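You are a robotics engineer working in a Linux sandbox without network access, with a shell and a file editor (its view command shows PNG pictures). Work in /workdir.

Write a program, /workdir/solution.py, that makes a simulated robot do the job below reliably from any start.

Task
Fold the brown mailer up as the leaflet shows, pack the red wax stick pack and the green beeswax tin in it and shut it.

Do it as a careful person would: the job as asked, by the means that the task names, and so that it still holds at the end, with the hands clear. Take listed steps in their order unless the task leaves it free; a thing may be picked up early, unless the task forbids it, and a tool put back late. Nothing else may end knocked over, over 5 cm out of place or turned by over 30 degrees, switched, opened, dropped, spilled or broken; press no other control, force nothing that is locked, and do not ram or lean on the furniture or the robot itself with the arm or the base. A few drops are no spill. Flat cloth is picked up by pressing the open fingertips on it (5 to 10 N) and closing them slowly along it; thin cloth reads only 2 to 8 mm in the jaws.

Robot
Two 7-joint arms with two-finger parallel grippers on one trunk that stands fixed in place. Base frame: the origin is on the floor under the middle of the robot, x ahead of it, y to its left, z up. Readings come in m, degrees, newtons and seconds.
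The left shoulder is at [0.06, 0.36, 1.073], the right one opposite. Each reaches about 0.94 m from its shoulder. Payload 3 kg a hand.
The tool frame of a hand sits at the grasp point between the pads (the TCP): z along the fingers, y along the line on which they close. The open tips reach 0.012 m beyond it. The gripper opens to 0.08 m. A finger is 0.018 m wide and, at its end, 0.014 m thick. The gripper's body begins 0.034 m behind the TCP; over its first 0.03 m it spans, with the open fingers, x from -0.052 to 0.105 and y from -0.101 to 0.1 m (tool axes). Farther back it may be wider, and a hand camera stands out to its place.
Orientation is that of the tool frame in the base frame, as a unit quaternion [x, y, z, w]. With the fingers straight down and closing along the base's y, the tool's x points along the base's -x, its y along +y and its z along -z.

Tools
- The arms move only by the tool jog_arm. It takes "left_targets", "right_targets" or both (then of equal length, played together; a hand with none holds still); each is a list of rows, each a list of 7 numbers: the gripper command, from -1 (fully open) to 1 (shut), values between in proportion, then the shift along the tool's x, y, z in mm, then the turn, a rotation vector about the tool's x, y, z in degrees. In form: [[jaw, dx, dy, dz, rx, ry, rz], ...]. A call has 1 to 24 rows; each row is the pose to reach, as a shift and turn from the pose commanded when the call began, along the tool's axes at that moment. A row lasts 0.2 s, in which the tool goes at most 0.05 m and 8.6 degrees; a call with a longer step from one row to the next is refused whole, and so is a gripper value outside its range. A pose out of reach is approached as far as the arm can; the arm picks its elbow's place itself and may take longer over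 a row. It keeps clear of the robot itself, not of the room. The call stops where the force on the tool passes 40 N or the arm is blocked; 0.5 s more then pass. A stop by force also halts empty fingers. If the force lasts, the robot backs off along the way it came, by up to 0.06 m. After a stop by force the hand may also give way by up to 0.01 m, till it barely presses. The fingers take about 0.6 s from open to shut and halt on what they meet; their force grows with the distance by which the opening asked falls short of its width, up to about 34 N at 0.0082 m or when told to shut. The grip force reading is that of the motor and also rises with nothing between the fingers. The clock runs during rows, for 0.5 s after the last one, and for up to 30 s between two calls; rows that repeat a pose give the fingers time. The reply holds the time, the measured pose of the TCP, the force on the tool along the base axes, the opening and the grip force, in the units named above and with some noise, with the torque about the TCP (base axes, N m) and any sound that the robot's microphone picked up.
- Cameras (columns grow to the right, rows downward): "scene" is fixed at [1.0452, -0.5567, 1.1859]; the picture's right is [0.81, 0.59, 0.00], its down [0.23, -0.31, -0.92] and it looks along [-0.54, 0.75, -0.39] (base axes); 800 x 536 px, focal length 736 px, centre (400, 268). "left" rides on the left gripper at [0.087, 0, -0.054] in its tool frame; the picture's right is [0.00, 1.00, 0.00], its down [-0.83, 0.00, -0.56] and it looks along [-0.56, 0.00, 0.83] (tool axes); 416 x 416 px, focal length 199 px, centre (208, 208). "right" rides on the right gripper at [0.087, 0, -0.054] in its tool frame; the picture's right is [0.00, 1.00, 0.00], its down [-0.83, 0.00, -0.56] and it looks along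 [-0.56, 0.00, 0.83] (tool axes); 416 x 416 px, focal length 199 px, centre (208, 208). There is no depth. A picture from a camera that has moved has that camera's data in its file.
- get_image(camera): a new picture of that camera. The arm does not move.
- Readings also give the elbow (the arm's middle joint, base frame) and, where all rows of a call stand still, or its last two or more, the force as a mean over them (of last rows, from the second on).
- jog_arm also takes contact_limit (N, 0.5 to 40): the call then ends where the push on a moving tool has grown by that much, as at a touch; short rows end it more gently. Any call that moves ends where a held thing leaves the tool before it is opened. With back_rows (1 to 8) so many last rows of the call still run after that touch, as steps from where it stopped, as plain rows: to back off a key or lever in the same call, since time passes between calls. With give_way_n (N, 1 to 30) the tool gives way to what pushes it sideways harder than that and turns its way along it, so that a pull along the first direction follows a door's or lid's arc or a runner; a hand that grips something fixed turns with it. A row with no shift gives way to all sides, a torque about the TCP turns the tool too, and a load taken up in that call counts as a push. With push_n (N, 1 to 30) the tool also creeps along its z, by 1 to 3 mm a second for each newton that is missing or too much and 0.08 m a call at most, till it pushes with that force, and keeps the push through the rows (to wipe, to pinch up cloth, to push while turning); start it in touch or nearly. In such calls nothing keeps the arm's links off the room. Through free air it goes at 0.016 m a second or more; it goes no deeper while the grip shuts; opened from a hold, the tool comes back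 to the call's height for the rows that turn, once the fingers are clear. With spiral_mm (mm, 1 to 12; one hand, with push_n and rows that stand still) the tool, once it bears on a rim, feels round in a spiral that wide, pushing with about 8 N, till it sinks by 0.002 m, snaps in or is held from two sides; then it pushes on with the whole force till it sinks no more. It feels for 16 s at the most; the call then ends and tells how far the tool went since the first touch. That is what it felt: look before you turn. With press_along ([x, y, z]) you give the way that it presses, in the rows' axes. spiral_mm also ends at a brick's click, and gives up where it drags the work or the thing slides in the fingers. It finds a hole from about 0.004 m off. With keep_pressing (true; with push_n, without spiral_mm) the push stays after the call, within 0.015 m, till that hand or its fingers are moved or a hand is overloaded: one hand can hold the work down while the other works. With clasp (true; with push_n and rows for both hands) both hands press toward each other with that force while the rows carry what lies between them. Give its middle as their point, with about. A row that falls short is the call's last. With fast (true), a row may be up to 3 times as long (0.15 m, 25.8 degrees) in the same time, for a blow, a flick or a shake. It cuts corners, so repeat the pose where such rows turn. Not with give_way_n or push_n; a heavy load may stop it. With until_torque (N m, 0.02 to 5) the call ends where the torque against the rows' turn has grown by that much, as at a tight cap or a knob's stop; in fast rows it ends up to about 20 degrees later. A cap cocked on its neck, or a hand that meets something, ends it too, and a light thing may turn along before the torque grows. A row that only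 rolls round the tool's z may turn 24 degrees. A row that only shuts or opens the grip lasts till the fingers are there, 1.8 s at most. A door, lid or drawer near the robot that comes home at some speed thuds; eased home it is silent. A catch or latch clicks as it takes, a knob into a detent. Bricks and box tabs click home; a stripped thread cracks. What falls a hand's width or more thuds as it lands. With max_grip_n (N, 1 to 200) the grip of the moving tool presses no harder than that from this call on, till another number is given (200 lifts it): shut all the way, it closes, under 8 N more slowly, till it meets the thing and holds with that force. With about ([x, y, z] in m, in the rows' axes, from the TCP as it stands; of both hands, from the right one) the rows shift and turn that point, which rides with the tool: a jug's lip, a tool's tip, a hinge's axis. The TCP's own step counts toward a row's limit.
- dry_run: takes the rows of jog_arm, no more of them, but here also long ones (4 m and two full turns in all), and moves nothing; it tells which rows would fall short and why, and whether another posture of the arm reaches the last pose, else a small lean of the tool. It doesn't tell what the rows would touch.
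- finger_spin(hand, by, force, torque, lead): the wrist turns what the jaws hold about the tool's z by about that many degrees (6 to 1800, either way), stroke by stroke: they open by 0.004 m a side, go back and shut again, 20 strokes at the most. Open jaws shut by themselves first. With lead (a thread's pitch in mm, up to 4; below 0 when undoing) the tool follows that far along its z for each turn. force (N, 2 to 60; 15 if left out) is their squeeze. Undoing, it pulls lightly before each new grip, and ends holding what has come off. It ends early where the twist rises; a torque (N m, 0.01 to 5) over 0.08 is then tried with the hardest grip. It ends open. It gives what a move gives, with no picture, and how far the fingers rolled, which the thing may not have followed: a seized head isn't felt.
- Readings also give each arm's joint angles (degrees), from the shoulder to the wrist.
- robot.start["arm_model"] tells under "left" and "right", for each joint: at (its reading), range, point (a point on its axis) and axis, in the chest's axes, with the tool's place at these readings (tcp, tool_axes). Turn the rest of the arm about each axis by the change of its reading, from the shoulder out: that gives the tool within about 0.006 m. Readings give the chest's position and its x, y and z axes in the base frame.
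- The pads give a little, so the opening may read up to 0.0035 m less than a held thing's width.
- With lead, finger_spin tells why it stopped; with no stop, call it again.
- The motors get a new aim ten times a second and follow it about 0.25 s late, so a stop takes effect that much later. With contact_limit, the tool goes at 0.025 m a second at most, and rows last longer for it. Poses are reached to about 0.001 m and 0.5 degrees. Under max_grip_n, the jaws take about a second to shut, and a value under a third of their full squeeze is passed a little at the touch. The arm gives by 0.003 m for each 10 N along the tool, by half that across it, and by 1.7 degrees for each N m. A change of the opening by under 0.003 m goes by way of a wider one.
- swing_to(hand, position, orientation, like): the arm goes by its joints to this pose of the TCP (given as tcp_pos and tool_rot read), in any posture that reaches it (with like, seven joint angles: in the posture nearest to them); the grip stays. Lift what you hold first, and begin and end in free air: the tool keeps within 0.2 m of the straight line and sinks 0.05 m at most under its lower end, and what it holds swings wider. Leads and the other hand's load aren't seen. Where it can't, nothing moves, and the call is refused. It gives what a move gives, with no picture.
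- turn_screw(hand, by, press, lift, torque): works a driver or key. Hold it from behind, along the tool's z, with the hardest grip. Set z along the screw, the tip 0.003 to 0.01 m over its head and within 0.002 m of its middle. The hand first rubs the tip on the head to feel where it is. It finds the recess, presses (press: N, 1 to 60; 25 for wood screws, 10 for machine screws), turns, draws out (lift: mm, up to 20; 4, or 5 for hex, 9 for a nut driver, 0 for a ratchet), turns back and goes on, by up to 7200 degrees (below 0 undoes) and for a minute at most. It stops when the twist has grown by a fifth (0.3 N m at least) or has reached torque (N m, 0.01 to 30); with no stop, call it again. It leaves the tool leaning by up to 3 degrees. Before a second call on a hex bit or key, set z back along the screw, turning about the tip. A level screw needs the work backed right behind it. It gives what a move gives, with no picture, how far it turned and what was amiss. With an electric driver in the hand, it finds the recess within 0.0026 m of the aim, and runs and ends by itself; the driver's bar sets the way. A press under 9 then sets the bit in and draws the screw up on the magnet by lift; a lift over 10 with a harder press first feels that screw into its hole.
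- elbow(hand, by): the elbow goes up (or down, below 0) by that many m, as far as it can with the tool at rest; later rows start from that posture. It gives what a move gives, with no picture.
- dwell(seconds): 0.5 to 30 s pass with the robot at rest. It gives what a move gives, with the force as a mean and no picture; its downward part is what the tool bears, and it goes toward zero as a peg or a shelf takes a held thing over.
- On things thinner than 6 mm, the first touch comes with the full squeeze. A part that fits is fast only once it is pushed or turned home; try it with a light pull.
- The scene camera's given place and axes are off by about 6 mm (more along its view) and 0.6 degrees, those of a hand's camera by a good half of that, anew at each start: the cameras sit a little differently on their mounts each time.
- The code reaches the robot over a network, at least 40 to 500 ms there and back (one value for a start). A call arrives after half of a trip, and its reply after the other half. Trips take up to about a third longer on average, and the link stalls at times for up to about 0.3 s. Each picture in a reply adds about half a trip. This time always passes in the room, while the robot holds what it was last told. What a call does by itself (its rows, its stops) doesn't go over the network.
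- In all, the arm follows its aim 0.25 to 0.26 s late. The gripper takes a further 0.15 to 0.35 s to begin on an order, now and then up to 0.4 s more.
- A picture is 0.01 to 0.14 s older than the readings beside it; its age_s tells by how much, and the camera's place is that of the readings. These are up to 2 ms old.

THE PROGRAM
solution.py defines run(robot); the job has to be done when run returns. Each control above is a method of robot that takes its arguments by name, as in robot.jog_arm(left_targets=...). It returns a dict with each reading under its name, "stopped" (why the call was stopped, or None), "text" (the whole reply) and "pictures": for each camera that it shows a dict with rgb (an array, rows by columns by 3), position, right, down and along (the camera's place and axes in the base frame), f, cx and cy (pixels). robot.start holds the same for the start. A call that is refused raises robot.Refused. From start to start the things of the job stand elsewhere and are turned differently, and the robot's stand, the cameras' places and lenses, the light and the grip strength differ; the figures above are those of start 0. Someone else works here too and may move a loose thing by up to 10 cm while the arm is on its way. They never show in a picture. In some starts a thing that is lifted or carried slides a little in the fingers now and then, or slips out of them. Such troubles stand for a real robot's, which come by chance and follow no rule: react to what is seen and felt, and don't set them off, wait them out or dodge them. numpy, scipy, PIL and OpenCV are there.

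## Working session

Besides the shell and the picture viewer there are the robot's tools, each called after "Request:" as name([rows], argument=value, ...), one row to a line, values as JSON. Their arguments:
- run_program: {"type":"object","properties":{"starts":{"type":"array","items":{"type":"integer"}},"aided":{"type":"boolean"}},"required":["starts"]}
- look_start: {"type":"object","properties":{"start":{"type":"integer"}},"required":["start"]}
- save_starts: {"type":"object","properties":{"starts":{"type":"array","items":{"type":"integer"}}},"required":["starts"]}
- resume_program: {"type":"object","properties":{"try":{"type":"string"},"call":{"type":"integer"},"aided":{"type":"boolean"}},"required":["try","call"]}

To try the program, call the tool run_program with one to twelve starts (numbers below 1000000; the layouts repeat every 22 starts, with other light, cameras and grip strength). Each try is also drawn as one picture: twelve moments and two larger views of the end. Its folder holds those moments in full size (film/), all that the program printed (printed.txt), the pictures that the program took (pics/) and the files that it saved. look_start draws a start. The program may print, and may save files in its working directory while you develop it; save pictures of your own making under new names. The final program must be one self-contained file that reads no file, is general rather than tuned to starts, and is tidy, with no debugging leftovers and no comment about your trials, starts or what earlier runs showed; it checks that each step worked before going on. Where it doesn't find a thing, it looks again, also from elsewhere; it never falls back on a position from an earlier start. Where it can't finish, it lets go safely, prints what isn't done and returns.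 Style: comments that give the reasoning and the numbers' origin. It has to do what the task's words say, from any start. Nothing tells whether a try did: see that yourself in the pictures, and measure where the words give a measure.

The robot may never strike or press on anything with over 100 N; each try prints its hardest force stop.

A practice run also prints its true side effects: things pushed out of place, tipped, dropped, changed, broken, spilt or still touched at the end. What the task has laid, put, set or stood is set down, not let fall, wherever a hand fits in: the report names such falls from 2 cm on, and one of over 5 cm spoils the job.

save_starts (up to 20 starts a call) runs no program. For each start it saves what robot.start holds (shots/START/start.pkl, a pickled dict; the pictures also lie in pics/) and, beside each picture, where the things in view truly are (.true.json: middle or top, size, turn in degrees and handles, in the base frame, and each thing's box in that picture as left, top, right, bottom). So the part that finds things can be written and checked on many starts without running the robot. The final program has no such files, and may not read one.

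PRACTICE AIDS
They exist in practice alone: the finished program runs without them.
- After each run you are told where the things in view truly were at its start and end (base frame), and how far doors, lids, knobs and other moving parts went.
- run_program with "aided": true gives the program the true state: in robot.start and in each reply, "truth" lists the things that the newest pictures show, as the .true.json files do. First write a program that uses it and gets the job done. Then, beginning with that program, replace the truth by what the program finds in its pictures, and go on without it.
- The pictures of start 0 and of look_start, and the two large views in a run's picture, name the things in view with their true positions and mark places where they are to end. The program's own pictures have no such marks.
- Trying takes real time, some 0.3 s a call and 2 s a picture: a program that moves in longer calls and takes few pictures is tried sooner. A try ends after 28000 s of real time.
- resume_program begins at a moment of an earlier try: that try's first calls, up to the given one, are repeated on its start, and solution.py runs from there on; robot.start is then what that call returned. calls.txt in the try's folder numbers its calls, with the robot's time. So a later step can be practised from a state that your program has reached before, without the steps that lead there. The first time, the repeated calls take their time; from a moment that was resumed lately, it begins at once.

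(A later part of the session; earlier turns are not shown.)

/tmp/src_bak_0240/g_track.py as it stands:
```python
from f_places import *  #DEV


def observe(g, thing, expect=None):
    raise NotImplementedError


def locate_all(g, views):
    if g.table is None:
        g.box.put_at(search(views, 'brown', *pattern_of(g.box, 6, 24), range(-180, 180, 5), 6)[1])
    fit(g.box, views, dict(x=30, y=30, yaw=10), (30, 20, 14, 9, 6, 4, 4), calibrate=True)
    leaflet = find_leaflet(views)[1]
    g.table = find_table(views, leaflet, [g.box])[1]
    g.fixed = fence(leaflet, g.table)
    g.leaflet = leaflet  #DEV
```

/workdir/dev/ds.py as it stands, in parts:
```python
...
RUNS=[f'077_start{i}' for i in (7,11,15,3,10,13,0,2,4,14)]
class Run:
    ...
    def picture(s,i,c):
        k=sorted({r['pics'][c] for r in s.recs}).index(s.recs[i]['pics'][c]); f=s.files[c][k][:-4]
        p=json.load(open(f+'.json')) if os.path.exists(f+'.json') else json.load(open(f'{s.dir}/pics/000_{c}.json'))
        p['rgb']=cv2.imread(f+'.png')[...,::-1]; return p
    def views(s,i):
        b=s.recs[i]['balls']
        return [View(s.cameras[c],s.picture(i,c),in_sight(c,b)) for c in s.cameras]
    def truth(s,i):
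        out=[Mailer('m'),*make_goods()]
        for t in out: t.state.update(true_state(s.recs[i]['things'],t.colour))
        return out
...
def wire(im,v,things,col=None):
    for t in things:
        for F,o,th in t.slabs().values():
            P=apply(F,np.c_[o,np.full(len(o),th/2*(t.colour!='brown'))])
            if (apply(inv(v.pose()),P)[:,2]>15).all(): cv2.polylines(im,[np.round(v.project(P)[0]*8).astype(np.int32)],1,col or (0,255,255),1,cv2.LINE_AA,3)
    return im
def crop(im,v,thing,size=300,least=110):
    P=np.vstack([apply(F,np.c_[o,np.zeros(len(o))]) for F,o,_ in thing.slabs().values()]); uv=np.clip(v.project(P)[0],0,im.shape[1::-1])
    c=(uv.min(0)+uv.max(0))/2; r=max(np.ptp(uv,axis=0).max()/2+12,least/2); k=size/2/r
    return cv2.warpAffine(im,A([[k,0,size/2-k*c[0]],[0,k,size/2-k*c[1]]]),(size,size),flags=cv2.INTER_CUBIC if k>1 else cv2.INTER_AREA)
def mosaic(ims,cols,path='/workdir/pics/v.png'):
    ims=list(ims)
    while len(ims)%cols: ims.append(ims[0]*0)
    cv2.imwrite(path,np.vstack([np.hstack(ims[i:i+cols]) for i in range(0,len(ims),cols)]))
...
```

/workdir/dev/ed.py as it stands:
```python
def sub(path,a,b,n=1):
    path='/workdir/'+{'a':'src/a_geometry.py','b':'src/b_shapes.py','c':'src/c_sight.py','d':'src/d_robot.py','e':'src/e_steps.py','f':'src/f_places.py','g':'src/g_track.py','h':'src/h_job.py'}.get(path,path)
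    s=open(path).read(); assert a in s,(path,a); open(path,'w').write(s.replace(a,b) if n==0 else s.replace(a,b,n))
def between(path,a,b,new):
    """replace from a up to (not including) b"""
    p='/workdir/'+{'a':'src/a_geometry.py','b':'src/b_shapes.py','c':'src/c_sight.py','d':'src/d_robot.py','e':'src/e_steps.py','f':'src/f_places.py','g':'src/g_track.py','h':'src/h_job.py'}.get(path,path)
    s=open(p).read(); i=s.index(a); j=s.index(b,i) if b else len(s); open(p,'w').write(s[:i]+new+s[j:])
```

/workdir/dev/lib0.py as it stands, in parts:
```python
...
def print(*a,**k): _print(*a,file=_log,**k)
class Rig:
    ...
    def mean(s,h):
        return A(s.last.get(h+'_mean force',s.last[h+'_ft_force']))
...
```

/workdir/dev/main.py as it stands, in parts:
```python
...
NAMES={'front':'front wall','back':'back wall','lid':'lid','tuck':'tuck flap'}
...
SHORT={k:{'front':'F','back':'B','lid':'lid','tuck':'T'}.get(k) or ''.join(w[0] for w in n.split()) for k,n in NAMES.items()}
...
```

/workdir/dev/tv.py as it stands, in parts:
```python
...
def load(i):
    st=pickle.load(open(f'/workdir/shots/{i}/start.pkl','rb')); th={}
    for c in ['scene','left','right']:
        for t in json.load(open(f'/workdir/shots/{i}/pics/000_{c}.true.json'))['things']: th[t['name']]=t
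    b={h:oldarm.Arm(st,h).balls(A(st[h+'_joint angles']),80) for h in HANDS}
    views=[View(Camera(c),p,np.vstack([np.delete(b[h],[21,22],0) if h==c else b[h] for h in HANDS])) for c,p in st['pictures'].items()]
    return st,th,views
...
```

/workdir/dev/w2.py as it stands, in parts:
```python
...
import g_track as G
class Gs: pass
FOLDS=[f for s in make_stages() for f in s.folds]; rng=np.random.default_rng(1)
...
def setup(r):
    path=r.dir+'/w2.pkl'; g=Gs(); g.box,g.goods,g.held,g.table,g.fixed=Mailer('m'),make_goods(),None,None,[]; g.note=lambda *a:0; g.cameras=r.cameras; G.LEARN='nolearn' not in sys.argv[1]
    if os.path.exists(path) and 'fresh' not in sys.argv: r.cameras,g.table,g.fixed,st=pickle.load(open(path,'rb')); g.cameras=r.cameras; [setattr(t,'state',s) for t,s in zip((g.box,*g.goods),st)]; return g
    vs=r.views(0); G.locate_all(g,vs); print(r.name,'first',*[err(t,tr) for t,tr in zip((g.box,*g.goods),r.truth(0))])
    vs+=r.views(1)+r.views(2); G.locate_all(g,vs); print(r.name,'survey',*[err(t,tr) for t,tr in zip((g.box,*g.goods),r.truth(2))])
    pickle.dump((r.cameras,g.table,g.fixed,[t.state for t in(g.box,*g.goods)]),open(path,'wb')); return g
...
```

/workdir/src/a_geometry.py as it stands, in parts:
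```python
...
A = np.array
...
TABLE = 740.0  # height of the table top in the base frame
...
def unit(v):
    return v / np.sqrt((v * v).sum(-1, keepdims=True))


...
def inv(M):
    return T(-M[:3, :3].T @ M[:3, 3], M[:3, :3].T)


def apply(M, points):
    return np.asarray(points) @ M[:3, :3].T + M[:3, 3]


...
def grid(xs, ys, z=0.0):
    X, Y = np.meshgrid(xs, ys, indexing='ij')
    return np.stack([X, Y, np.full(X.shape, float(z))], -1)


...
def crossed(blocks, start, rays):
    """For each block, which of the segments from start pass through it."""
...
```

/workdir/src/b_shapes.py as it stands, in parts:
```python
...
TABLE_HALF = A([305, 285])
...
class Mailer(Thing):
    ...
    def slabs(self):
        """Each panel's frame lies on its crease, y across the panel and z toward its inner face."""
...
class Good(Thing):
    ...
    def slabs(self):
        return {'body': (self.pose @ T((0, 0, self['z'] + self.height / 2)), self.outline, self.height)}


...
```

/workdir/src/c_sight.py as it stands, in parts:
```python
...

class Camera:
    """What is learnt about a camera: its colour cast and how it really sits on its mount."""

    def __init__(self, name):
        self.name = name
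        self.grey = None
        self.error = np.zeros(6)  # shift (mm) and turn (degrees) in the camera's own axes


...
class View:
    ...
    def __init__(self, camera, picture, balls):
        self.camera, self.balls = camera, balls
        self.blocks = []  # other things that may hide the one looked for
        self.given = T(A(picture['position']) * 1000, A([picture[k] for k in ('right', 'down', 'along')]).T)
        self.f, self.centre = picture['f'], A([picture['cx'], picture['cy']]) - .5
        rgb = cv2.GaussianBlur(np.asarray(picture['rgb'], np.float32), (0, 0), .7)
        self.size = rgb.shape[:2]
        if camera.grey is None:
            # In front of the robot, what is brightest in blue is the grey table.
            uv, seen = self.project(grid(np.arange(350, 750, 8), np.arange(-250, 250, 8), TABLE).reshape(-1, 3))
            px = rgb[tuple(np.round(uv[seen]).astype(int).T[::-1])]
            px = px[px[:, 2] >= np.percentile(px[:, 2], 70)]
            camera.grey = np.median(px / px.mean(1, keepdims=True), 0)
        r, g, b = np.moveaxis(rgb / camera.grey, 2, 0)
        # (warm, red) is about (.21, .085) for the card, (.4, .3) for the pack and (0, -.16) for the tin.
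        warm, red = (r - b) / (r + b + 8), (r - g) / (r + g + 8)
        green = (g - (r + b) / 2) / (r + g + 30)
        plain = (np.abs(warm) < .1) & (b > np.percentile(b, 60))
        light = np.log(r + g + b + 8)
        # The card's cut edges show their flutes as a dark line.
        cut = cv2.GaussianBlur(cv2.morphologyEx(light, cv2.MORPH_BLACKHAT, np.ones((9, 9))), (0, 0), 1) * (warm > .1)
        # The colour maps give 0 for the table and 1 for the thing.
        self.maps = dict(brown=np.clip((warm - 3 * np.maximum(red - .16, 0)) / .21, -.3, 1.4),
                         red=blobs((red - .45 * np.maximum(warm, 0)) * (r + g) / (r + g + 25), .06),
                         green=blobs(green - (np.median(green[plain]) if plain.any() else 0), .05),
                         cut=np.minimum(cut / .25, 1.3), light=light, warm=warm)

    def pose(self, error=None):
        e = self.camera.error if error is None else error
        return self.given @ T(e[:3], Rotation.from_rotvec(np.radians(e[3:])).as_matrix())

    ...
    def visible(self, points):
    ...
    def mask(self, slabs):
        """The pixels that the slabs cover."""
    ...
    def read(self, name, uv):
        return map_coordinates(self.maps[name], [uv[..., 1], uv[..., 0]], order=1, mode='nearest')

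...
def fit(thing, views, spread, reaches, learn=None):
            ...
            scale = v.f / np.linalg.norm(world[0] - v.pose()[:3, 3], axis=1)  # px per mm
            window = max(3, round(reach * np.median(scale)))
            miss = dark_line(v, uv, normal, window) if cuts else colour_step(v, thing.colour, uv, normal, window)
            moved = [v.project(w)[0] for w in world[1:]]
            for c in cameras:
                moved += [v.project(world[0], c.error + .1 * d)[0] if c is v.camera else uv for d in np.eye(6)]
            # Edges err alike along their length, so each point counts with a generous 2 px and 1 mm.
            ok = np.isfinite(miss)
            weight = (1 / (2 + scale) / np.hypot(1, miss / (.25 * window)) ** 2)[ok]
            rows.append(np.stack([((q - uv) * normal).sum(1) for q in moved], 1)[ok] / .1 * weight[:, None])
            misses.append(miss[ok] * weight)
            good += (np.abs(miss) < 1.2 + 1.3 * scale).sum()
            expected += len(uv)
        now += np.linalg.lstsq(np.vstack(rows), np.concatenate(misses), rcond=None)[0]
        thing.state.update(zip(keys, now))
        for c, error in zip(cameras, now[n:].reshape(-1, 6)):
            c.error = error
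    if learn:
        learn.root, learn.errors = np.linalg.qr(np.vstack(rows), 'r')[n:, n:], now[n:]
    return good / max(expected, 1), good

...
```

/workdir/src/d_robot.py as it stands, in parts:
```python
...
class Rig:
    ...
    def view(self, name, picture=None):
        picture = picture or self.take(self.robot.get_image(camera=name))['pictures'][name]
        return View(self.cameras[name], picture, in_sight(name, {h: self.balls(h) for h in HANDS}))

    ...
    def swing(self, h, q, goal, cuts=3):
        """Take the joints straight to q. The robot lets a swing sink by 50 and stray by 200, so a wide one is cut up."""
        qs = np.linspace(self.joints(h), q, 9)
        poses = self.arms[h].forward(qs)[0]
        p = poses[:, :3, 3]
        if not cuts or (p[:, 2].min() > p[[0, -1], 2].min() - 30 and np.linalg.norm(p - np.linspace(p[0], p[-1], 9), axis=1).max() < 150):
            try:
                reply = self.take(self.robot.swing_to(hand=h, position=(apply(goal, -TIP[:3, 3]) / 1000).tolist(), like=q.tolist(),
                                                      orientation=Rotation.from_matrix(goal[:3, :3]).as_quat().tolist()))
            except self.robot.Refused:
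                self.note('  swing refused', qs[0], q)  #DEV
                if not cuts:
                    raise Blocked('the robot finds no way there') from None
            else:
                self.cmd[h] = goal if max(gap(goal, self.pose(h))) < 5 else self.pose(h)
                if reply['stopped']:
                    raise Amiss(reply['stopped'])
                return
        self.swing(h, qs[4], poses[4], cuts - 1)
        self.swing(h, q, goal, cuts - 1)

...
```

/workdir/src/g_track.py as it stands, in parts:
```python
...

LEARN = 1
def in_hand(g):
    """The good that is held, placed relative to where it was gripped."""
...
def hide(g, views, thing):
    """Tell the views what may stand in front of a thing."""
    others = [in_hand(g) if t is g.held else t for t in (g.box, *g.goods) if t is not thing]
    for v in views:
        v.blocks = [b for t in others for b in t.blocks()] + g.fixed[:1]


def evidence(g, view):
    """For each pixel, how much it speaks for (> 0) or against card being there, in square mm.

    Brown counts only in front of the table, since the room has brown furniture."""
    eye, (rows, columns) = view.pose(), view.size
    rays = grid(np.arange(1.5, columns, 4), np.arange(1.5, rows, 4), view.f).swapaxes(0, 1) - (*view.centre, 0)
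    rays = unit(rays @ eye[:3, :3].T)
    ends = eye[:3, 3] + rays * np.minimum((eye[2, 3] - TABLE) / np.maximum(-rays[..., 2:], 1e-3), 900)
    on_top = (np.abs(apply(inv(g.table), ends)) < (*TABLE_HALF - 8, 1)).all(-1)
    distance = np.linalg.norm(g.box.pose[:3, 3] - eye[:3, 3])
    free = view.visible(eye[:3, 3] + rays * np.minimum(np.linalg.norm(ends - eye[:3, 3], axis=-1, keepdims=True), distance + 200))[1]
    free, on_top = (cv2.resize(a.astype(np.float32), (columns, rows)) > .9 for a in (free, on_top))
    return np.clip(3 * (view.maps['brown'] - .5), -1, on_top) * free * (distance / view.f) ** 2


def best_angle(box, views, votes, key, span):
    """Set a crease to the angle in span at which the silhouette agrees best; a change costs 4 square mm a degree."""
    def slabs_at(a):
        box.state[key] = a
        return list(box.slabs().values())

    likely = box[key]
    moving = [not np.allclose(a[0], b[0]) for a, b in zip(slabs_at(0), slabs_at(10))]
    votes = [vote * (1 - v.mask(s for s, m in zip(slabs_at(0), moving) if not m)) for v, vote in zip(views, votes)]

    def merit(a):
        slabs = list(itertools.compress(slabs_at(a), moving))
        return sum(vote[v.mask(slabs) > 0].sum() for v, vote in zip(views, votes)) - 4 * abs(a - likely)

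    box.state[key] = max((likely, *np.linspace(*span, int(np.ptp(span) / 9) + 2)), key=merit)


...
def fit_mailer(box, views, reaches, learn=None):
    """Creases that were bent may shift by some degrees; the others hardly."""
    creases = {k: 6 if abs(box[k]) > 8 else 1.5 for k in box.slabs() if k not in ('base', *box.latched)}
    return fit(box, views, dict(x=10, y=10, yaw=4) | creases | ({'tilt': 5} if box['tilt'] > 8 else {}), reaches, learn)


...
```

View /workdir/pics/v.png

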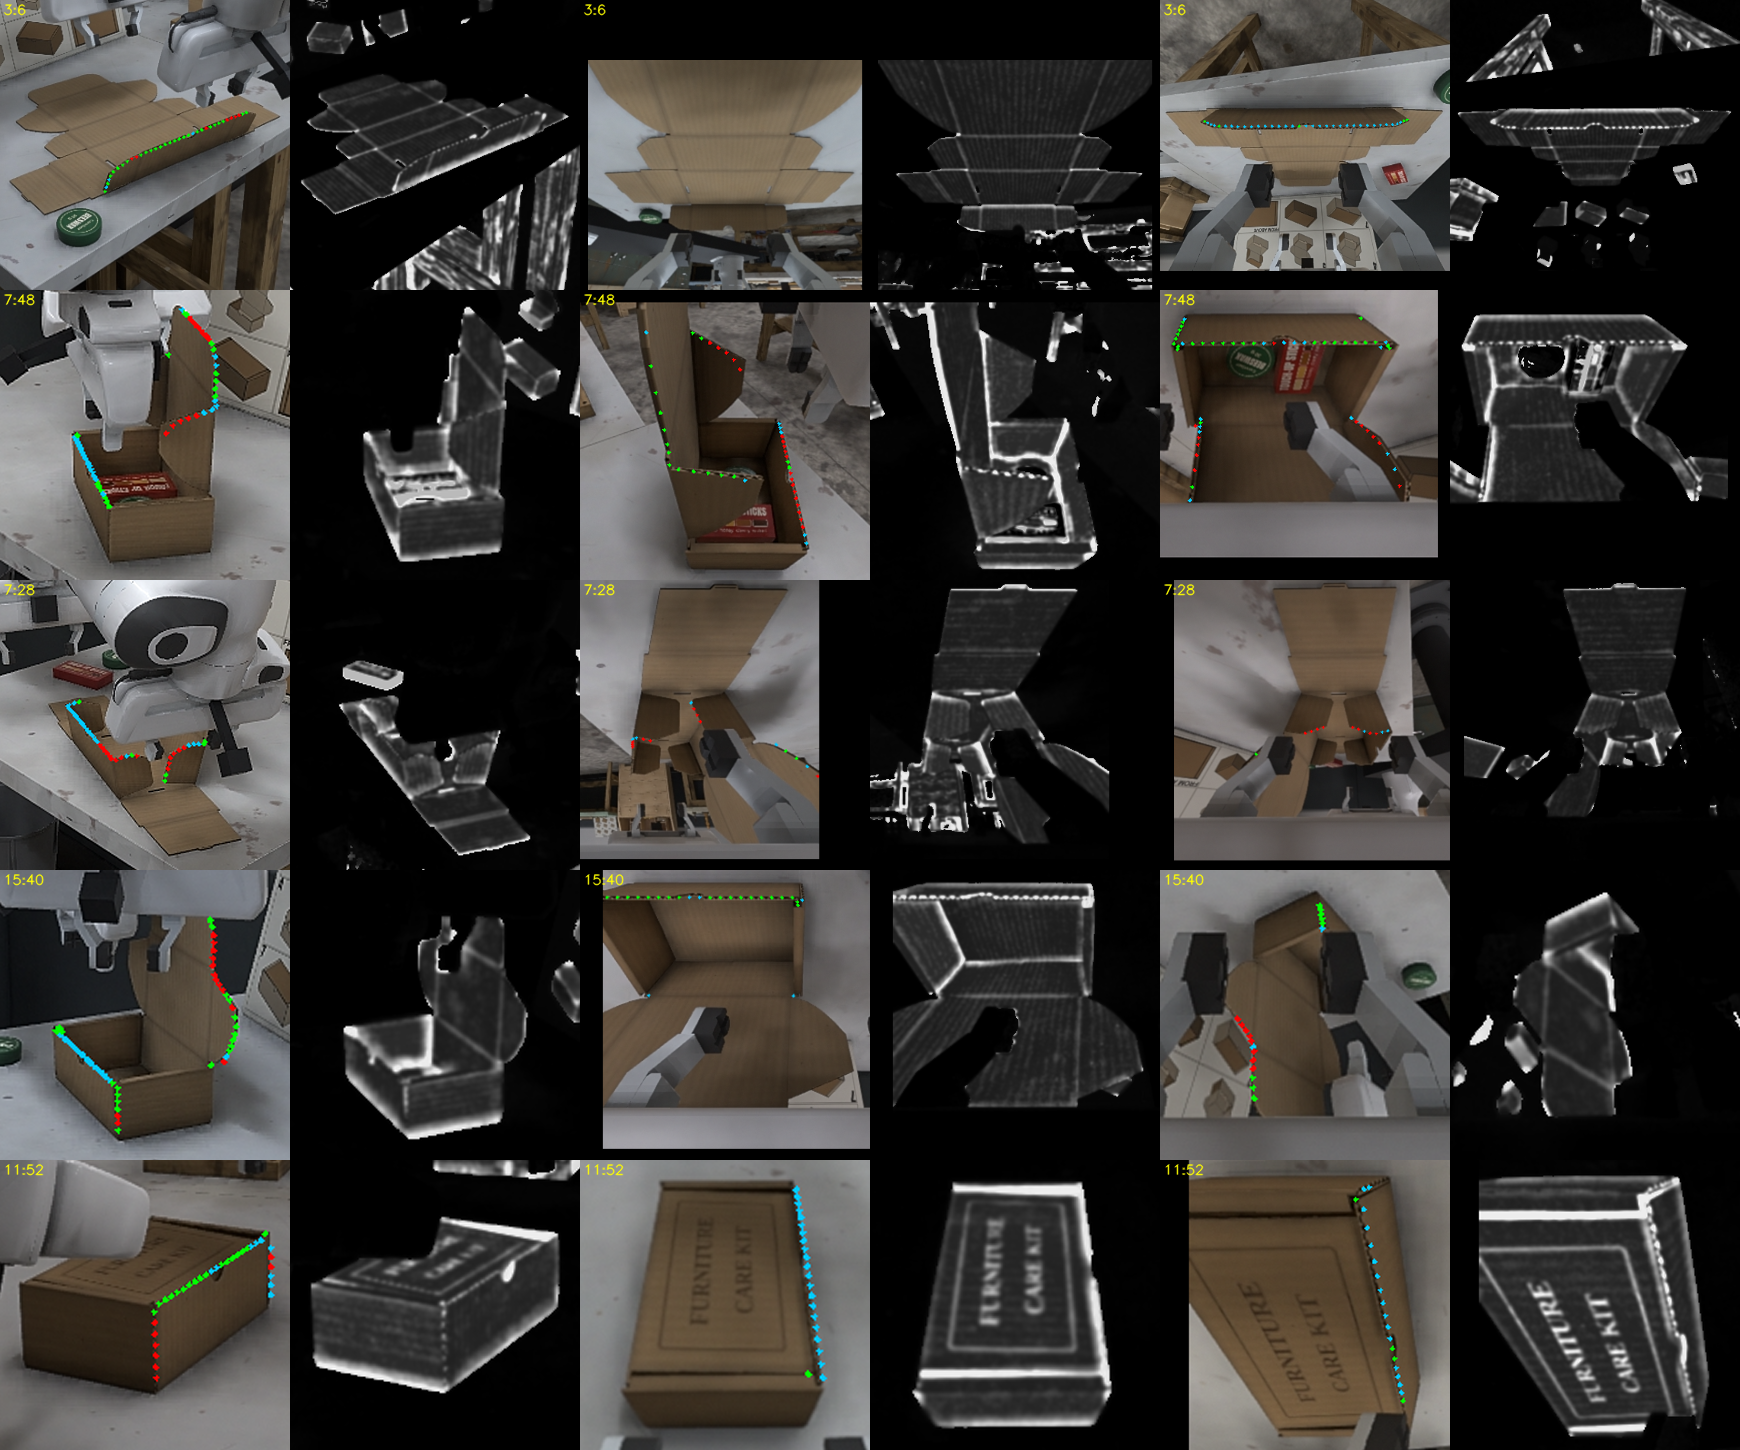

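```bash
cd /workdir/dev; cat > w8.py <<'E'
from w2 import *
ims=[]
for n,i,key in eval(sys.argv[1]):
    r=Run(f'077_start{n}'); g=setup(r); tr=r.truth(i); g.box,g.goods=tr[0],tr[1:]; vs=r.views(i); G.hide(g,vs,g.box); votes=[G.evidence(g,v) for v in vs]; a0=g.box[key]
    print(n,i,key,a0)
    for v,vote in zip(vs,votes):
        o=[];c=[]
        for a in range(0,111,10):
            g.box.state[key]=a; o.append(vote[v.mask(g.box.slabs().values())>0].sum())
        print('  ',v.camera.name,(A(o)-o[0]).round().astype(int))
        g.box.state[key]=a0; im=np.ascontiguousarray(r.picture(i,v.camera.name)['rgb'][...,::-1]).astype(float); k=np.abs(vote).max()+1e-9
        im[...,1]+=np.maximum(vote,0)/k*80; im[...,0]+=np.maximum(-vote,0)/k*100; ims.append(crop(wire(np.clip(im,0,255).astype(np.uint8),v,[g.box]),v,g.box,400))
mosaic(ims,3)
E
python3 w8.py "[(7,48,('wing',-1)),(3,6,'front')]"
```

```text
7 48 ('wing', -1) 100.1
   scene [    0  -233  -565  -898 -1168 -1373 -1541 -1598 -1598 -1487 -1331 -1046]
   left [   0 1495 2338 2403 2534 2535 2534 2534 2534 2534 2534 2534]
   right [    0  -138  -358  -631  -902 -1045 -1084  -976  -751  -406  -108 -1033]
3 6 front 68.7
   scene [   0 2044 4362 6933 9585 9748 9750 9797 9784 9818 9820 9820]
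   left [   0   34   64   77   54   26  -69 -102  -83  -87  -85 -145]
   right [    0  2435  5967 10576 15879 20352 20390 20456 20479 20509 20525 20525]
```

View /workdir/pics/v.png

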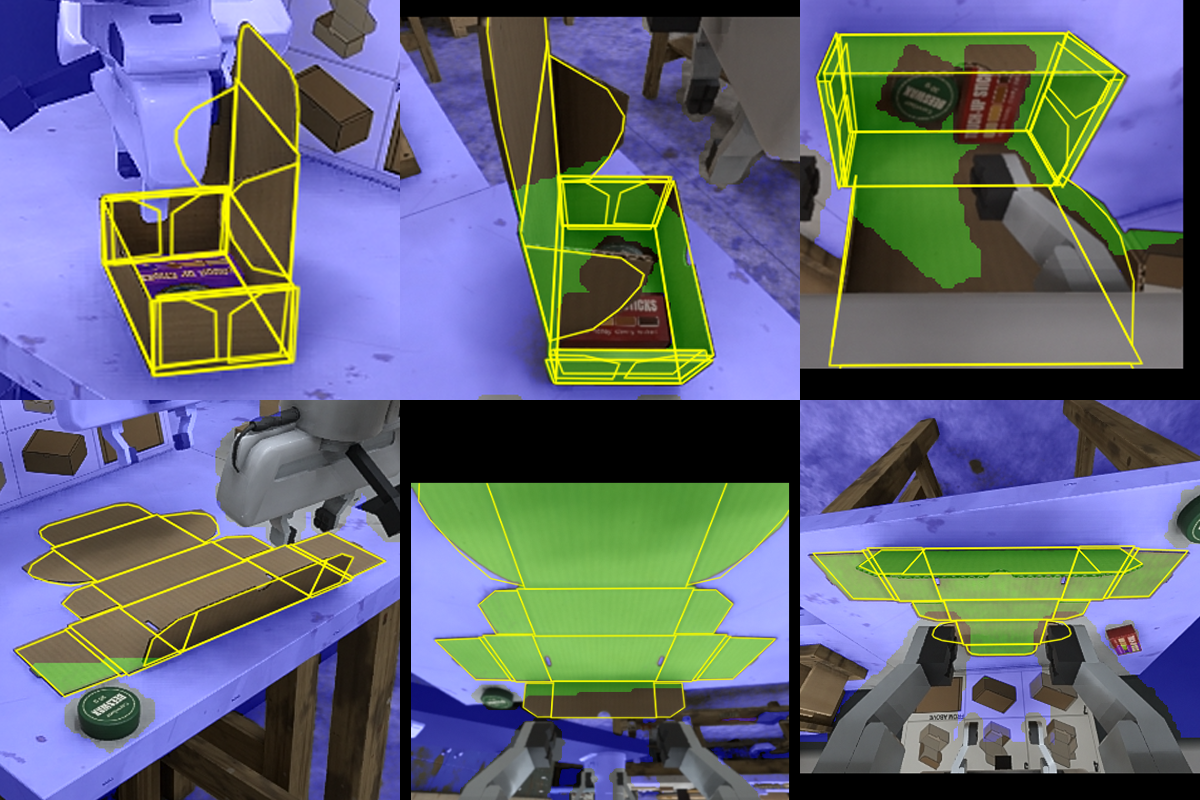

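```bash
cd /workdir/dev; python3 - <<'E'
from ed import *
between('g',"def evidence(","def best_angle(",'''def evidence(g, view):
    """For each pixel, how much it speaks for (> 0) or against card being there, in square mm.

    Brown counts only in front of the table, since the room has brown furniture."""
    eye, (rows, columns) = view.pose()[:3, 3], view.size
    rays = grid(np.arange(1.5, columns, 4), np.arange(1.5, rows, 4), view.f).swapaxes(0, 1) - (*view.centre, 0)
    rays, distance = unit(rays @ view.pose()[:3, :3].T), np.linalg.norm(g.box.pose[:3, 3] - eye)
    rays = rays * np.minimum((eye[2] - TABLE) / np.maximum(-rays[..., 2:], 1e-3), distance + 400)
    on_top = (np.abs(apply(inv(g.table), eye + rays)) < (*TABLE_HALF - 8, 1)).all(-1)
    on_top &= ~crossed([(F, half + 10) for F, half in g.fixed[:1]], eye, rays.reshape(-1, 3)).reshape(on_top.shape)
    free, on_top = (cv2.resize(a.astype(np.float32), (columns, rows)) > .9 for a in (view.visible(eye + rays)[1], on_top))
    view.maps['trust'] = np.where(on_top, 1, OPT['trust'])
    return np.clip(3 * (view.maps['brown'] - .5), -1, on_top) * free * (distance / view.f) ** 2


''')
sub('g',"LEARN = 1\n","LEARN = 1\n")
sub('c',"class Camera:","OPT=dict(trust=.4,cut=.6,sigma=4,near=.6)\nclass Camera:")
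sub('c',"light=light, warm=warm)","light=light, warm=warm, trust=np.ones_like(light))")
sub('c',"            weight = (1 / (2 + scale) / np.hypot(1, miss / (.25 * window)) ** 2)[ok]","            trust = OPT['cut'] * (scale > OPT['near']) if cuts else v.read('trust', uv)\n            weight = (trust / (2 + scale) / np.hypot(1, miss / (.25 * window)) ** 2)[ok]")
sub('c',"""            good += (np.abs(miss) < 1.2 + 1.3 * scale).sum()
            expected += len(uv)""","""            if not cuts:
                good += (np.abs(miss) < 1.2 + 1.3 * scale).sum()
                expected += len(uv)""")
sub('g',"{k: 6 if abs","{k: OPT['sigma'] if abs")
sub('dev/w2.py',"class Gs: pass","OPT.update(eval('dict('+os.environ.get('O','')+')'))\nclass Gs: pass")
E
cat > w5.py <<'E'
from ds import *
E=[]; ang={}; bad=[]
for n in sys.argv[1:] or RUNS:
    r=Run(n); recs=pickle.load(open(r.dir+'/mine.pkl','rb'))
    for i,c in enumerate(recs):
        if 'err' in c and c['what']=='brown':
            if not c['err'][3]: bad.append(f'{n[9:]}:{i}LOST')
            if not c.get('expect') and i<len(recs)-1:
                E.append(c['err'][:3])
                if np.abs(c['err'][:2]).max()>2.6: bad.append(f"{n[9:]}:{i}{A(c['err'][:2])}")
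            t=r.truth(i)[0]
            for k in NAMES:
                if abs(t[k])>5:
                    e=c['mine'].get(k,0)-t[k]; ang.setdefault(k if isinstance(k,str) else k[0],[]).append(e)
                    if abs(e)>(4.5 if k in('front','back') else 12): bad.append(f"{n[9:]}:{i}{SHORT[k]}{c['mine'].get(k,0):.0f}/{t[k]:.0f}")
np.set_printoptions(precision=2); print('pose',np.mean(E,0),np.std(E,0),np.abs(E).max(0),*[f'{k} {np.mean(e):.1f}±{np.std(e):.1f}' for k,e in ang.items()]); print('  ',*bad[:40])
E
time (for o in "cut=0" "cut=.6" "cut=.6,trust=1"; do echo $o; O=$o ./W v,brown; done)
```

```text
cut=0
pose [0.02 0.5  0.01] [1.45 0.86 0.27] [15.82  3.74  0.68] front -0.5±4.1 back 0.6±1.2 ear 0.6±1.5 outer -2.8±17.2 top -0.8±17.5 inner -4.4±18.5 wing 0.1±0.6 lid -3.1±1.9 tuck 1.0±1.2
   7:4F61/69 7:9F62/69 7:10F62/68 3:6F52/69 3:9[0.8 2.9] 3:9F51/69 3:10F51/68 3:11F51/68 3:12F51/69 3:13F51/69 3:14F51/69 3:15F51/69 3:16F51/69 3:17F50/69 3:18[-0.3  2.7] 3:18F50/69 3:19[-1.7  3.7] 3:19F50/69 3:29[-1.1  2.8] 3:34LOST 3:34row0/90 3:34rwt1/87 3:34riw1/92 3:37LOST 3:37[15.8  0. ] 3:37row0/90 3:37rwt1/87 3:37riw1/92 3:44LOST 3:44row0/90 3:44rwt1/87 3:44riw1/92 0:34rwt90/47 0:34riw90/105 2:4F61/70 2:7F61/70 2:31LOST 2:31B91/82 2:31low-1/88 2:31lwt1/54

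cut=.6
pose [-0.1   0.52  0.  ] [0.84 0.89 0.26] [2.32 3.79 0.66] front -0.6±4.4 back 0.6±1.1 ear 0.3±1.7 outer -0.3±8.7 top 1.8±9.5 inner -1.9±10.8 wing 0.7±1.3 lid -3.7±1.6 tuck 1.0±1.2
   11:20F74/69 3:6F51/69 3:9[0.8 2.9] 3:9F51/69 3:10F46/68 3:11F45/68 3:12F51/69 3:13F51/69 3:14F50/69 3:15F49/69 3:16F45/69 3:17F45/69 3:18[-0.2  2.9] 3:18F44/69 3:19[-1.8  3.8] 3:19F47/69 3:29[-1.   2.9] 0:34rwt90/47 0:34riw90/105 2:4F61/70 2:7F63/70 2:31LOST 2:31B91/82 2:31low-1/88 2:31lwt1/54 2:31liw0/102 4:4F61/69 4:34B92/86 4:34rwt90/49 4:34riw90/104 14:34rwt90/48 14:34riw90/105

cut=.6,trust=1
Still running in the background as job /tmp/bash_jobs.1000/b9230280787f (pid 12588).
```

```bash
cd /workdir; wc -l src/*.py dev/*.py; cat /tmp/bash_jobs.1000/b9230280787f/stdout | tail -40
```

```text
   150 src/a_geometry.py
    96 src/b_shapes.py
   321 src/c_sight.py
   461 src/d_robot.py
   567 src/e_steps.py
   145 src/f_places.py
   148 src/g_track.py
   353 src/h_job.py
    82 dev/arm.py
    44 dev/card.py
    45 dev/dbg.py
    47 dev/ds.py
    25 dev/e1.py
    18 dev/e2.py
     7 dev/ed.py
    76 dev/exp.py
    28 dev/exp_main.py
    52 dev/fake.py
   240 dev/fold.py
   148 dev/fold_v2.py
    19 dev/lay.py
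   107 dev/lib0.py
    94 dev/main.py
    64 dev/plan.py
    24 dev/reach.py
   157 dev/rig.py
     6 dev/sol_main.py
     7 dev/t1.py
     8 dev/t10.py
    11 dev/t2.py
     8 dev/t3.py
     7 dev/t4.py
    15 dev/t5.py
    30 dev/t6.py
    16 dev/t7.py
    13 dev/t8.py
     7 dev/t9.py
    20 dev/tp.py
    27 dev/tv.py
     8 dev/v1.py
     9 dev/v2.py
    10 dev/v3.py
    52 dev/virt.py
    15 dev/viz.py
    11 dev/w1.py
    45 dev/w2.py
     8 dev/w3.py
    12 dev/w4.py
    16 dev/w5.py
    10 dev/w6.py
     9 dev/w7.py
    13 dev/w8.py
  3911 total
cut=0
pose [0.02 0.5  0.01] [1.45 0.86 0.27] [15.82  3.74  0.68] front -0.5±4.1 back 0.6±1.2 ear 0.6±1.5 outer -2.8±17.2 top -0.8±17.5 inner -4.4±18.5 wing 0.1±0.6 lid -3.1±1.9 tuck 1.0±1.2
   7:4F61/69 7:9F62/69 7:10F62/68 3:6F52/69 3:9[0.8 2.9] 3:9F51/69 3:10F51/68 3:11F51/68 3:12F51/69 3:13F51/69 3:14F51/69 3:15F51/69 3:16F51/69 3:17F50/69 3:18[-0.3  2.7] 3:18F50/69 3:19[-1.7  3.7] 3:19F50/69 3:29[-1.1  2.8] 3:34LOST 3:34row0/90 3:34rwt1/87 3:34riw1/92 3:37LOST 3:37[15.8  0. ] 3:37row0/90 3:37rwt1/87 3:37riw1/92 3:44LOST 3:44row0/90 3:44rwt1/87 3:44riw1/92 0:34rwt90/47 0:34riw90/105 2:4F61/70 2:7F61/70 2:31LOST 2:31B91/82 2:31low-1/88 2:31lwt1/54

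cut=.6
pose [-0.1   0.52  0.  ] [0.84 0.89 0.26] [2.32 3.79 0.66] front -0.6±4.4 back 0.6±1.1 ear 0.3±1.7 outer -0.3±8.7 top 1.8±9.5 inner -1.9±10.8 wing 0.7±1.3 lid -3.7±1.6 tuck 1.0±1.2
   11:20F74/69 3:6F51/69 3:9[0.8 2.9] 3:9F51/69 3:10F46/68 3:11F45/68 3:12F51/69 3:13F51/69 3:14F50/69 3:15F49/69 3:16F45/69 3:17F45/69 3:18[-0.2  2.9] 3:18F44/69 3:19[-1.8  3.8] 3:19F47/69 3:29[-1.   2.9] 0:34rwt90/47 0:34riw90/105 2:4F61/70 2:7F63/70 2:31LOST 2:31B91/82 2:31low-1/88 2:31lwt1/54 2:31liw0/102 4:4F61/69 4:34B92/86 4:34rwt90/49 4:34riw90/104 14:34rwt90/48 14:34riw90/105

cut=.6,trust=1
pose [-0.05  0.54  0.  ] [1.46 0.88 0.26] [15.89  3.65  0.65] front -0.6±4.4 back 0.6±1.0 ear 0.6±1.5 outer -2.8±17.2 top -0.8±17.6 inner -4.5±18.6 wing 0.8±1.6 lid -3.5±1.5 tuck 1.1±1.1
   7:4F62/69 3:6F52/69 3:9[0.8 2.9] 3:9F51/69 3:10F47/68 3:11F45/68 3:12F51/69 3:13F50/69 3:14F50/69 3:15F49/69 3:16F45/69 3:17F44/69 3:18[-0.2  2.8] 3:18F44/69 3:19[-1.3  3.6] 3:19F47/69 3:29[-1.   2.8] 3:34LOST 3:34row0/90 3:34rwt0/87 3:34riw0/92 3:37LOST 3:37[15.9 -0. ] 3:37row0/90 3:37rwt0/87 3:37riw0/92 3:44LOST 3:44row0/90 3:44rwt0/87 3:44riw0/92 0:34rwt90/47 0:34riw90/105 2:4F62/70 2:31LOST 2:31B91/82 2:31low-1/88 2:31lwt1/54 2:31liw1/102 4:4F61/69 4:34B92/86
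```

```bash
cd /workdir; cat src/a_geometry.py src/b_shapes.py
```

```text
"""Folds the brown mailer, packs the wax sticks and the beeswax in it and shuts it.

Lengths are in mm, angles in degrees, forces in N. A hand's pose is that of the middle of its
fingertips' end. The mailer's frame B lies on the table under the middle of its base, with X to the
right and Y toward the lid; m = -1 stands for its left side and m = +1 for its right.

The card springs back by about 40 % of a bend, so every crease is bent well past the angle at which
it is to rest. The blank slides at under 1 N, so one hand holds it down while the other folds.
"""
import copy
import functools
import itertools
import re

import cv2
import numpy as np
from scipy.linalg import block_diag
from scipy.ndimage import map_coordinates
from scipy.spatial.transform import Rotation

A = np.array
HANDS = ('left', 'right')
TABLE = 740.0  # height of the table top in the base frame
CARD = 3.0     # thickness of the card; its creases turn about its middle


class Stop(Exception):
    """The job can't go on."""


class Amiss(Exception):
    """A step didn't go as planned; after a look it may be tried again."""


# ---------------------------------------------------------------------------------------------
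# Geometry
# ---------------------------------------------------------------------------------------------

def sd(a):
    return np.sin(np.radians(a))


def cd(a):
    return np.cos(np.radians(a))


def wrap(a, period=360):
    return (a + period / 2) % period - period / 2


def other(hand):
    return HANDS[hand == 'left']


def unit(v):
    return v / np.sqrt((v * v).sum(-1, keepdims=True))


def cross(a, b):
    return a[..., [1, 2, 0]] * b[..., [2, 0, 1]] - a[..., [2, 0, 1]] * b[..., [1, 2, 0]]


def T(p=(0, 0, 0), R=None):
    M = np.eye(4)
    M[:3, 3] = p
    if R is not None:
        M[:3, :3] = R
    return M


def rot_x(a):
    return A([[1, 0, 0], [0, cd(a), -sd(a)], [0, sd(a), cd(a)]])


def rot_z(a):
    return A([[cd(a), -sd(a), 0], [sd(a), cd(a), 0], [0, 0, 1]])


def axes(z, x):
    """The rotation with this z axis whose x axis is nearest to x."""
    z = unit(A(z, float))
    x = unit(A(x, float) - z * (z @ x))
    return np.column_stack([x, cross(z, x), z])


def inv(M):
    return T(-M[:3, :3].T @ M[:3, 3], M[:3, :3].T)


def apply(M, points):
    return np.asarray(points) @ M[:3, :3].T + M[:3, 3]


def on_table(x, y, yaw):
    return T((x, y, TABLE), rot_z(yaw))


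def yaw_of(M):
    return np.degrees(np.arctan2(M[1, 0], M[0, 0]))


def up(M, z):
    return T((0, 0, z)) @ M


def lerp(a, b, t):
    turn = Rotation.from_matrix(a[:3, :3].T @ b[:3, :3]).as_rotvec()
    return T(a[:3, 3] * (1 - t) + b[:3, 3] * t, a[:3, :3] @ Rotation.from_rotvec(t * turn).as_matrix())


def gap(a, b):
    """Distance and angle between two poses."""
    cos = np.clip((np.sum(a[:3, :3] * b[:3, :3]) - 1) / 2, -1, 1)
    return np.linalg.norm(a[:3, 3] - b[:3, 3]), np.degrees(np.arccos(cos))


def grid(xs, ys, z=0.0):
    X, Y = np.meshgrid(xs, ys, indexing='ij')
    return np.stack([X, Y, np.full(X.shape, float(z))], -1)


def clearance(a, b):
    """Least gap between two sets of spheres (rows x, y, z, radius)."""
    p, q = a[..., :3], b[..., :3].swapaxes(-1, -2)
    squares = (p * p).sum(-1, keepdims=True) + (q * q).sum(-2, keepdims=True) - 2 * p @ q
    return (np.sqrt(np.abs(squares)) - a[..., 3:] - b[..., None, :, 3]).min()


def block_gap(blocks, balls):
    """Least gap between spheres and blocks; a block is a frame and its half sizes."""
    if not blocks:
        return np.inf
    F, half = map(A, zip(*blocks))
    balls = balls.reshape(-1, 4)
    p = np.abs((balls[:, :3] - F[:, None, :3, 3]) @ F[:, :3, :3]) - half[:, None]
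    return (np.linalg.norm(np.maximum(p, 0), axis=-1) + np.minimum(p.max(-1), 0) - balls[:, 3]).min()


def crossed(blocks, start, rays):
    """For each block, which of the segments from start pass through it."""
    if not blocks:
        return np.zeros((0, len(rays)), bool)
    F, half = map(A, zip(*blocks))
    start, rays = (start - F[:, None, :3, 3]) @ F[:, :3, :3], rays @ F[:, :3, :3] + 1e-9
    a, b = (-half[:, None] - start) / rays, (half[:, None] - start) / rays
    return np.maximum(np.minimum(a, b).max(-1), 0) < np.minimum(np.maximum(a, b).min(-1), 1)


def carried(M, balls):
    return np.concatenate([apply(M, balls[..., :3]), balls[..., 3:]], -1)
from a_geometry import *  #DEV


# ---------------------------------------------------------------------------------------------
# Shapes of the things, as measured in pictures of them
# ---------------------------------------------------------------------------------------------

def rectangle(half_width, length, far_half_width=None):
    far = far_half_width or half_width
    return [(-half_width, 0), (half_width, 0), (far, length), (-far, length)]


TABLE_HALF = A([305, 285])
LEAFLET_SLOPE = 73
EAR = [(3.5, 0), (59, 0), (59, 22), (43.5, 47), (3.5, 47)]  # (along its crease, out from it)
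WING = [(3, 0), (93, 0), (78, 38), (63, 51), (53, 51), (32, 43), (10, 28)]
TUCK = [(-71.5, 0), (71.5, 0), (71.5, 32), (65, 47.5), (49.5, 54), (-49.5, 54), (-65, 47.5), (-71.5, 32)]


class Thing:
    """A thing made of convex slabs, placed by the numbers in `state` (missing ones are 0)."""

    def __init__(self, name, x=0.0, y=0.0, yaw=0.0):
        self.name = name
        self.state = dict(x=x, y=y, yaw=yaw)
        self.ground = T((0, 0, TABLE))  # the frame in which x, y and yaw count

    def __getitem__(self, key):
        return self.state.get(key, 0.0)

    @property
    def pose(self):
        return self.ground @ T((self['x'], self['y'], 0), rot_z(self['yaw']))

    @property
    def shape(self):
        return {k: a for k, a in self.state.items() if k not in ('x', 'y', 'yaw')}

    def put_at(self, M):
        self.state.update(x=M[0, 3], y=M[1, 3], yaw=yaw_of(M))

    def blocks(self):
        """A block (frame, half sizes) round each slab."""
        out = []
        for F, outline, thickness in self.slabs().values():
            lo, hi = np.min(outline, 0), np.max(outline, 0)
            out.append((F @ T((*(lo + hi) / 2, 0)), A([*(hi - lo) / 2, thickness / 2])))
        return out


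class Mailer(Thing):
    colour = 'brown'
    latched = ()  # the creases that a latched side wall holds square

    def slabs(self):
        """Each panel's frame lies on its crease, y across the panel and z toward its inner face."""
        out = {}

        def panel(name, parent, at, direction, outline):
            F = parent @ T((*at, 0), rot_z(direction) @ rot_x(self[name]))
            out[name] = F, outline, CARD
            return F

        # `tilt` raises the base about the back crease, as when the blank rests on its back wall.
        base = self.pose @ T((0, 51.5, CARD / 2), rot_x(-self['tilt'])) @ T((0, -51.5, 0))
        out['base'] = base @ T((0, -51.5, 0)), rectangle(88.3, 103), CARD
        front = panel('front', base, (0, -51.5), 180, rectangle(85, 60))
        back = panel('back', base @ T((0, 51.5, 0), rot_x(self['tilt'])), (0, 0), 0, rectangle(85, 60.8))
        lid = panel('lid', back, (0, 60.8), 0, rectangle(77, 99.7))
        panel('tuck', lid, (0, 99.7), 0, TUCK)
        for m in (-1, 1):
            for end, wall in ((-1, front), (1, back)):
                s = m * end
                panel(('ear', m, end), wall, (85 * s, 0), -90 * s, [(-s * a, b) for a, b in EAR])
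            panel(('wing', m), lid, (77 * m, 0), -90 * m, [(-m * a, b) for a, b in WING])
            outer = panel(('outer', m), base, (88.3 * m, 0), -90 * m, rectangle(53, 61.1))
            top = panel(('top', m), outer, (0, 61.1), 0, rectangle(50, 6.7))
            panel(('inner', m), top, (0, 6.7), 0, rectangle(48, 58, 45.5))
        return out


class Good(Thing):
    """A flat item; `z` is the height of its underside over the table."""

    def __init__(self, name, colour, outline, height, width):
        super().__init__(name)
        self.colour, self.outline, self.height, self.width = colour, outline, height, width

    def slabs(self):
        return {'body': (self.pose @ T((0, 0, self['z'] + self.height / 2)), self.outline, self.height)}


def make_goods():
    circle = [(26.5 * cd(a), 26.5 * sd(a)) for a in range(0, 360, 20)]
    return (Good('the wax stick pack', 'red', [(-45, -22), (45, -22), (45, 22), (-45, 22)], 17, 44),
            Good('the beeswax tin', 'green', circle, 18, 54))
```

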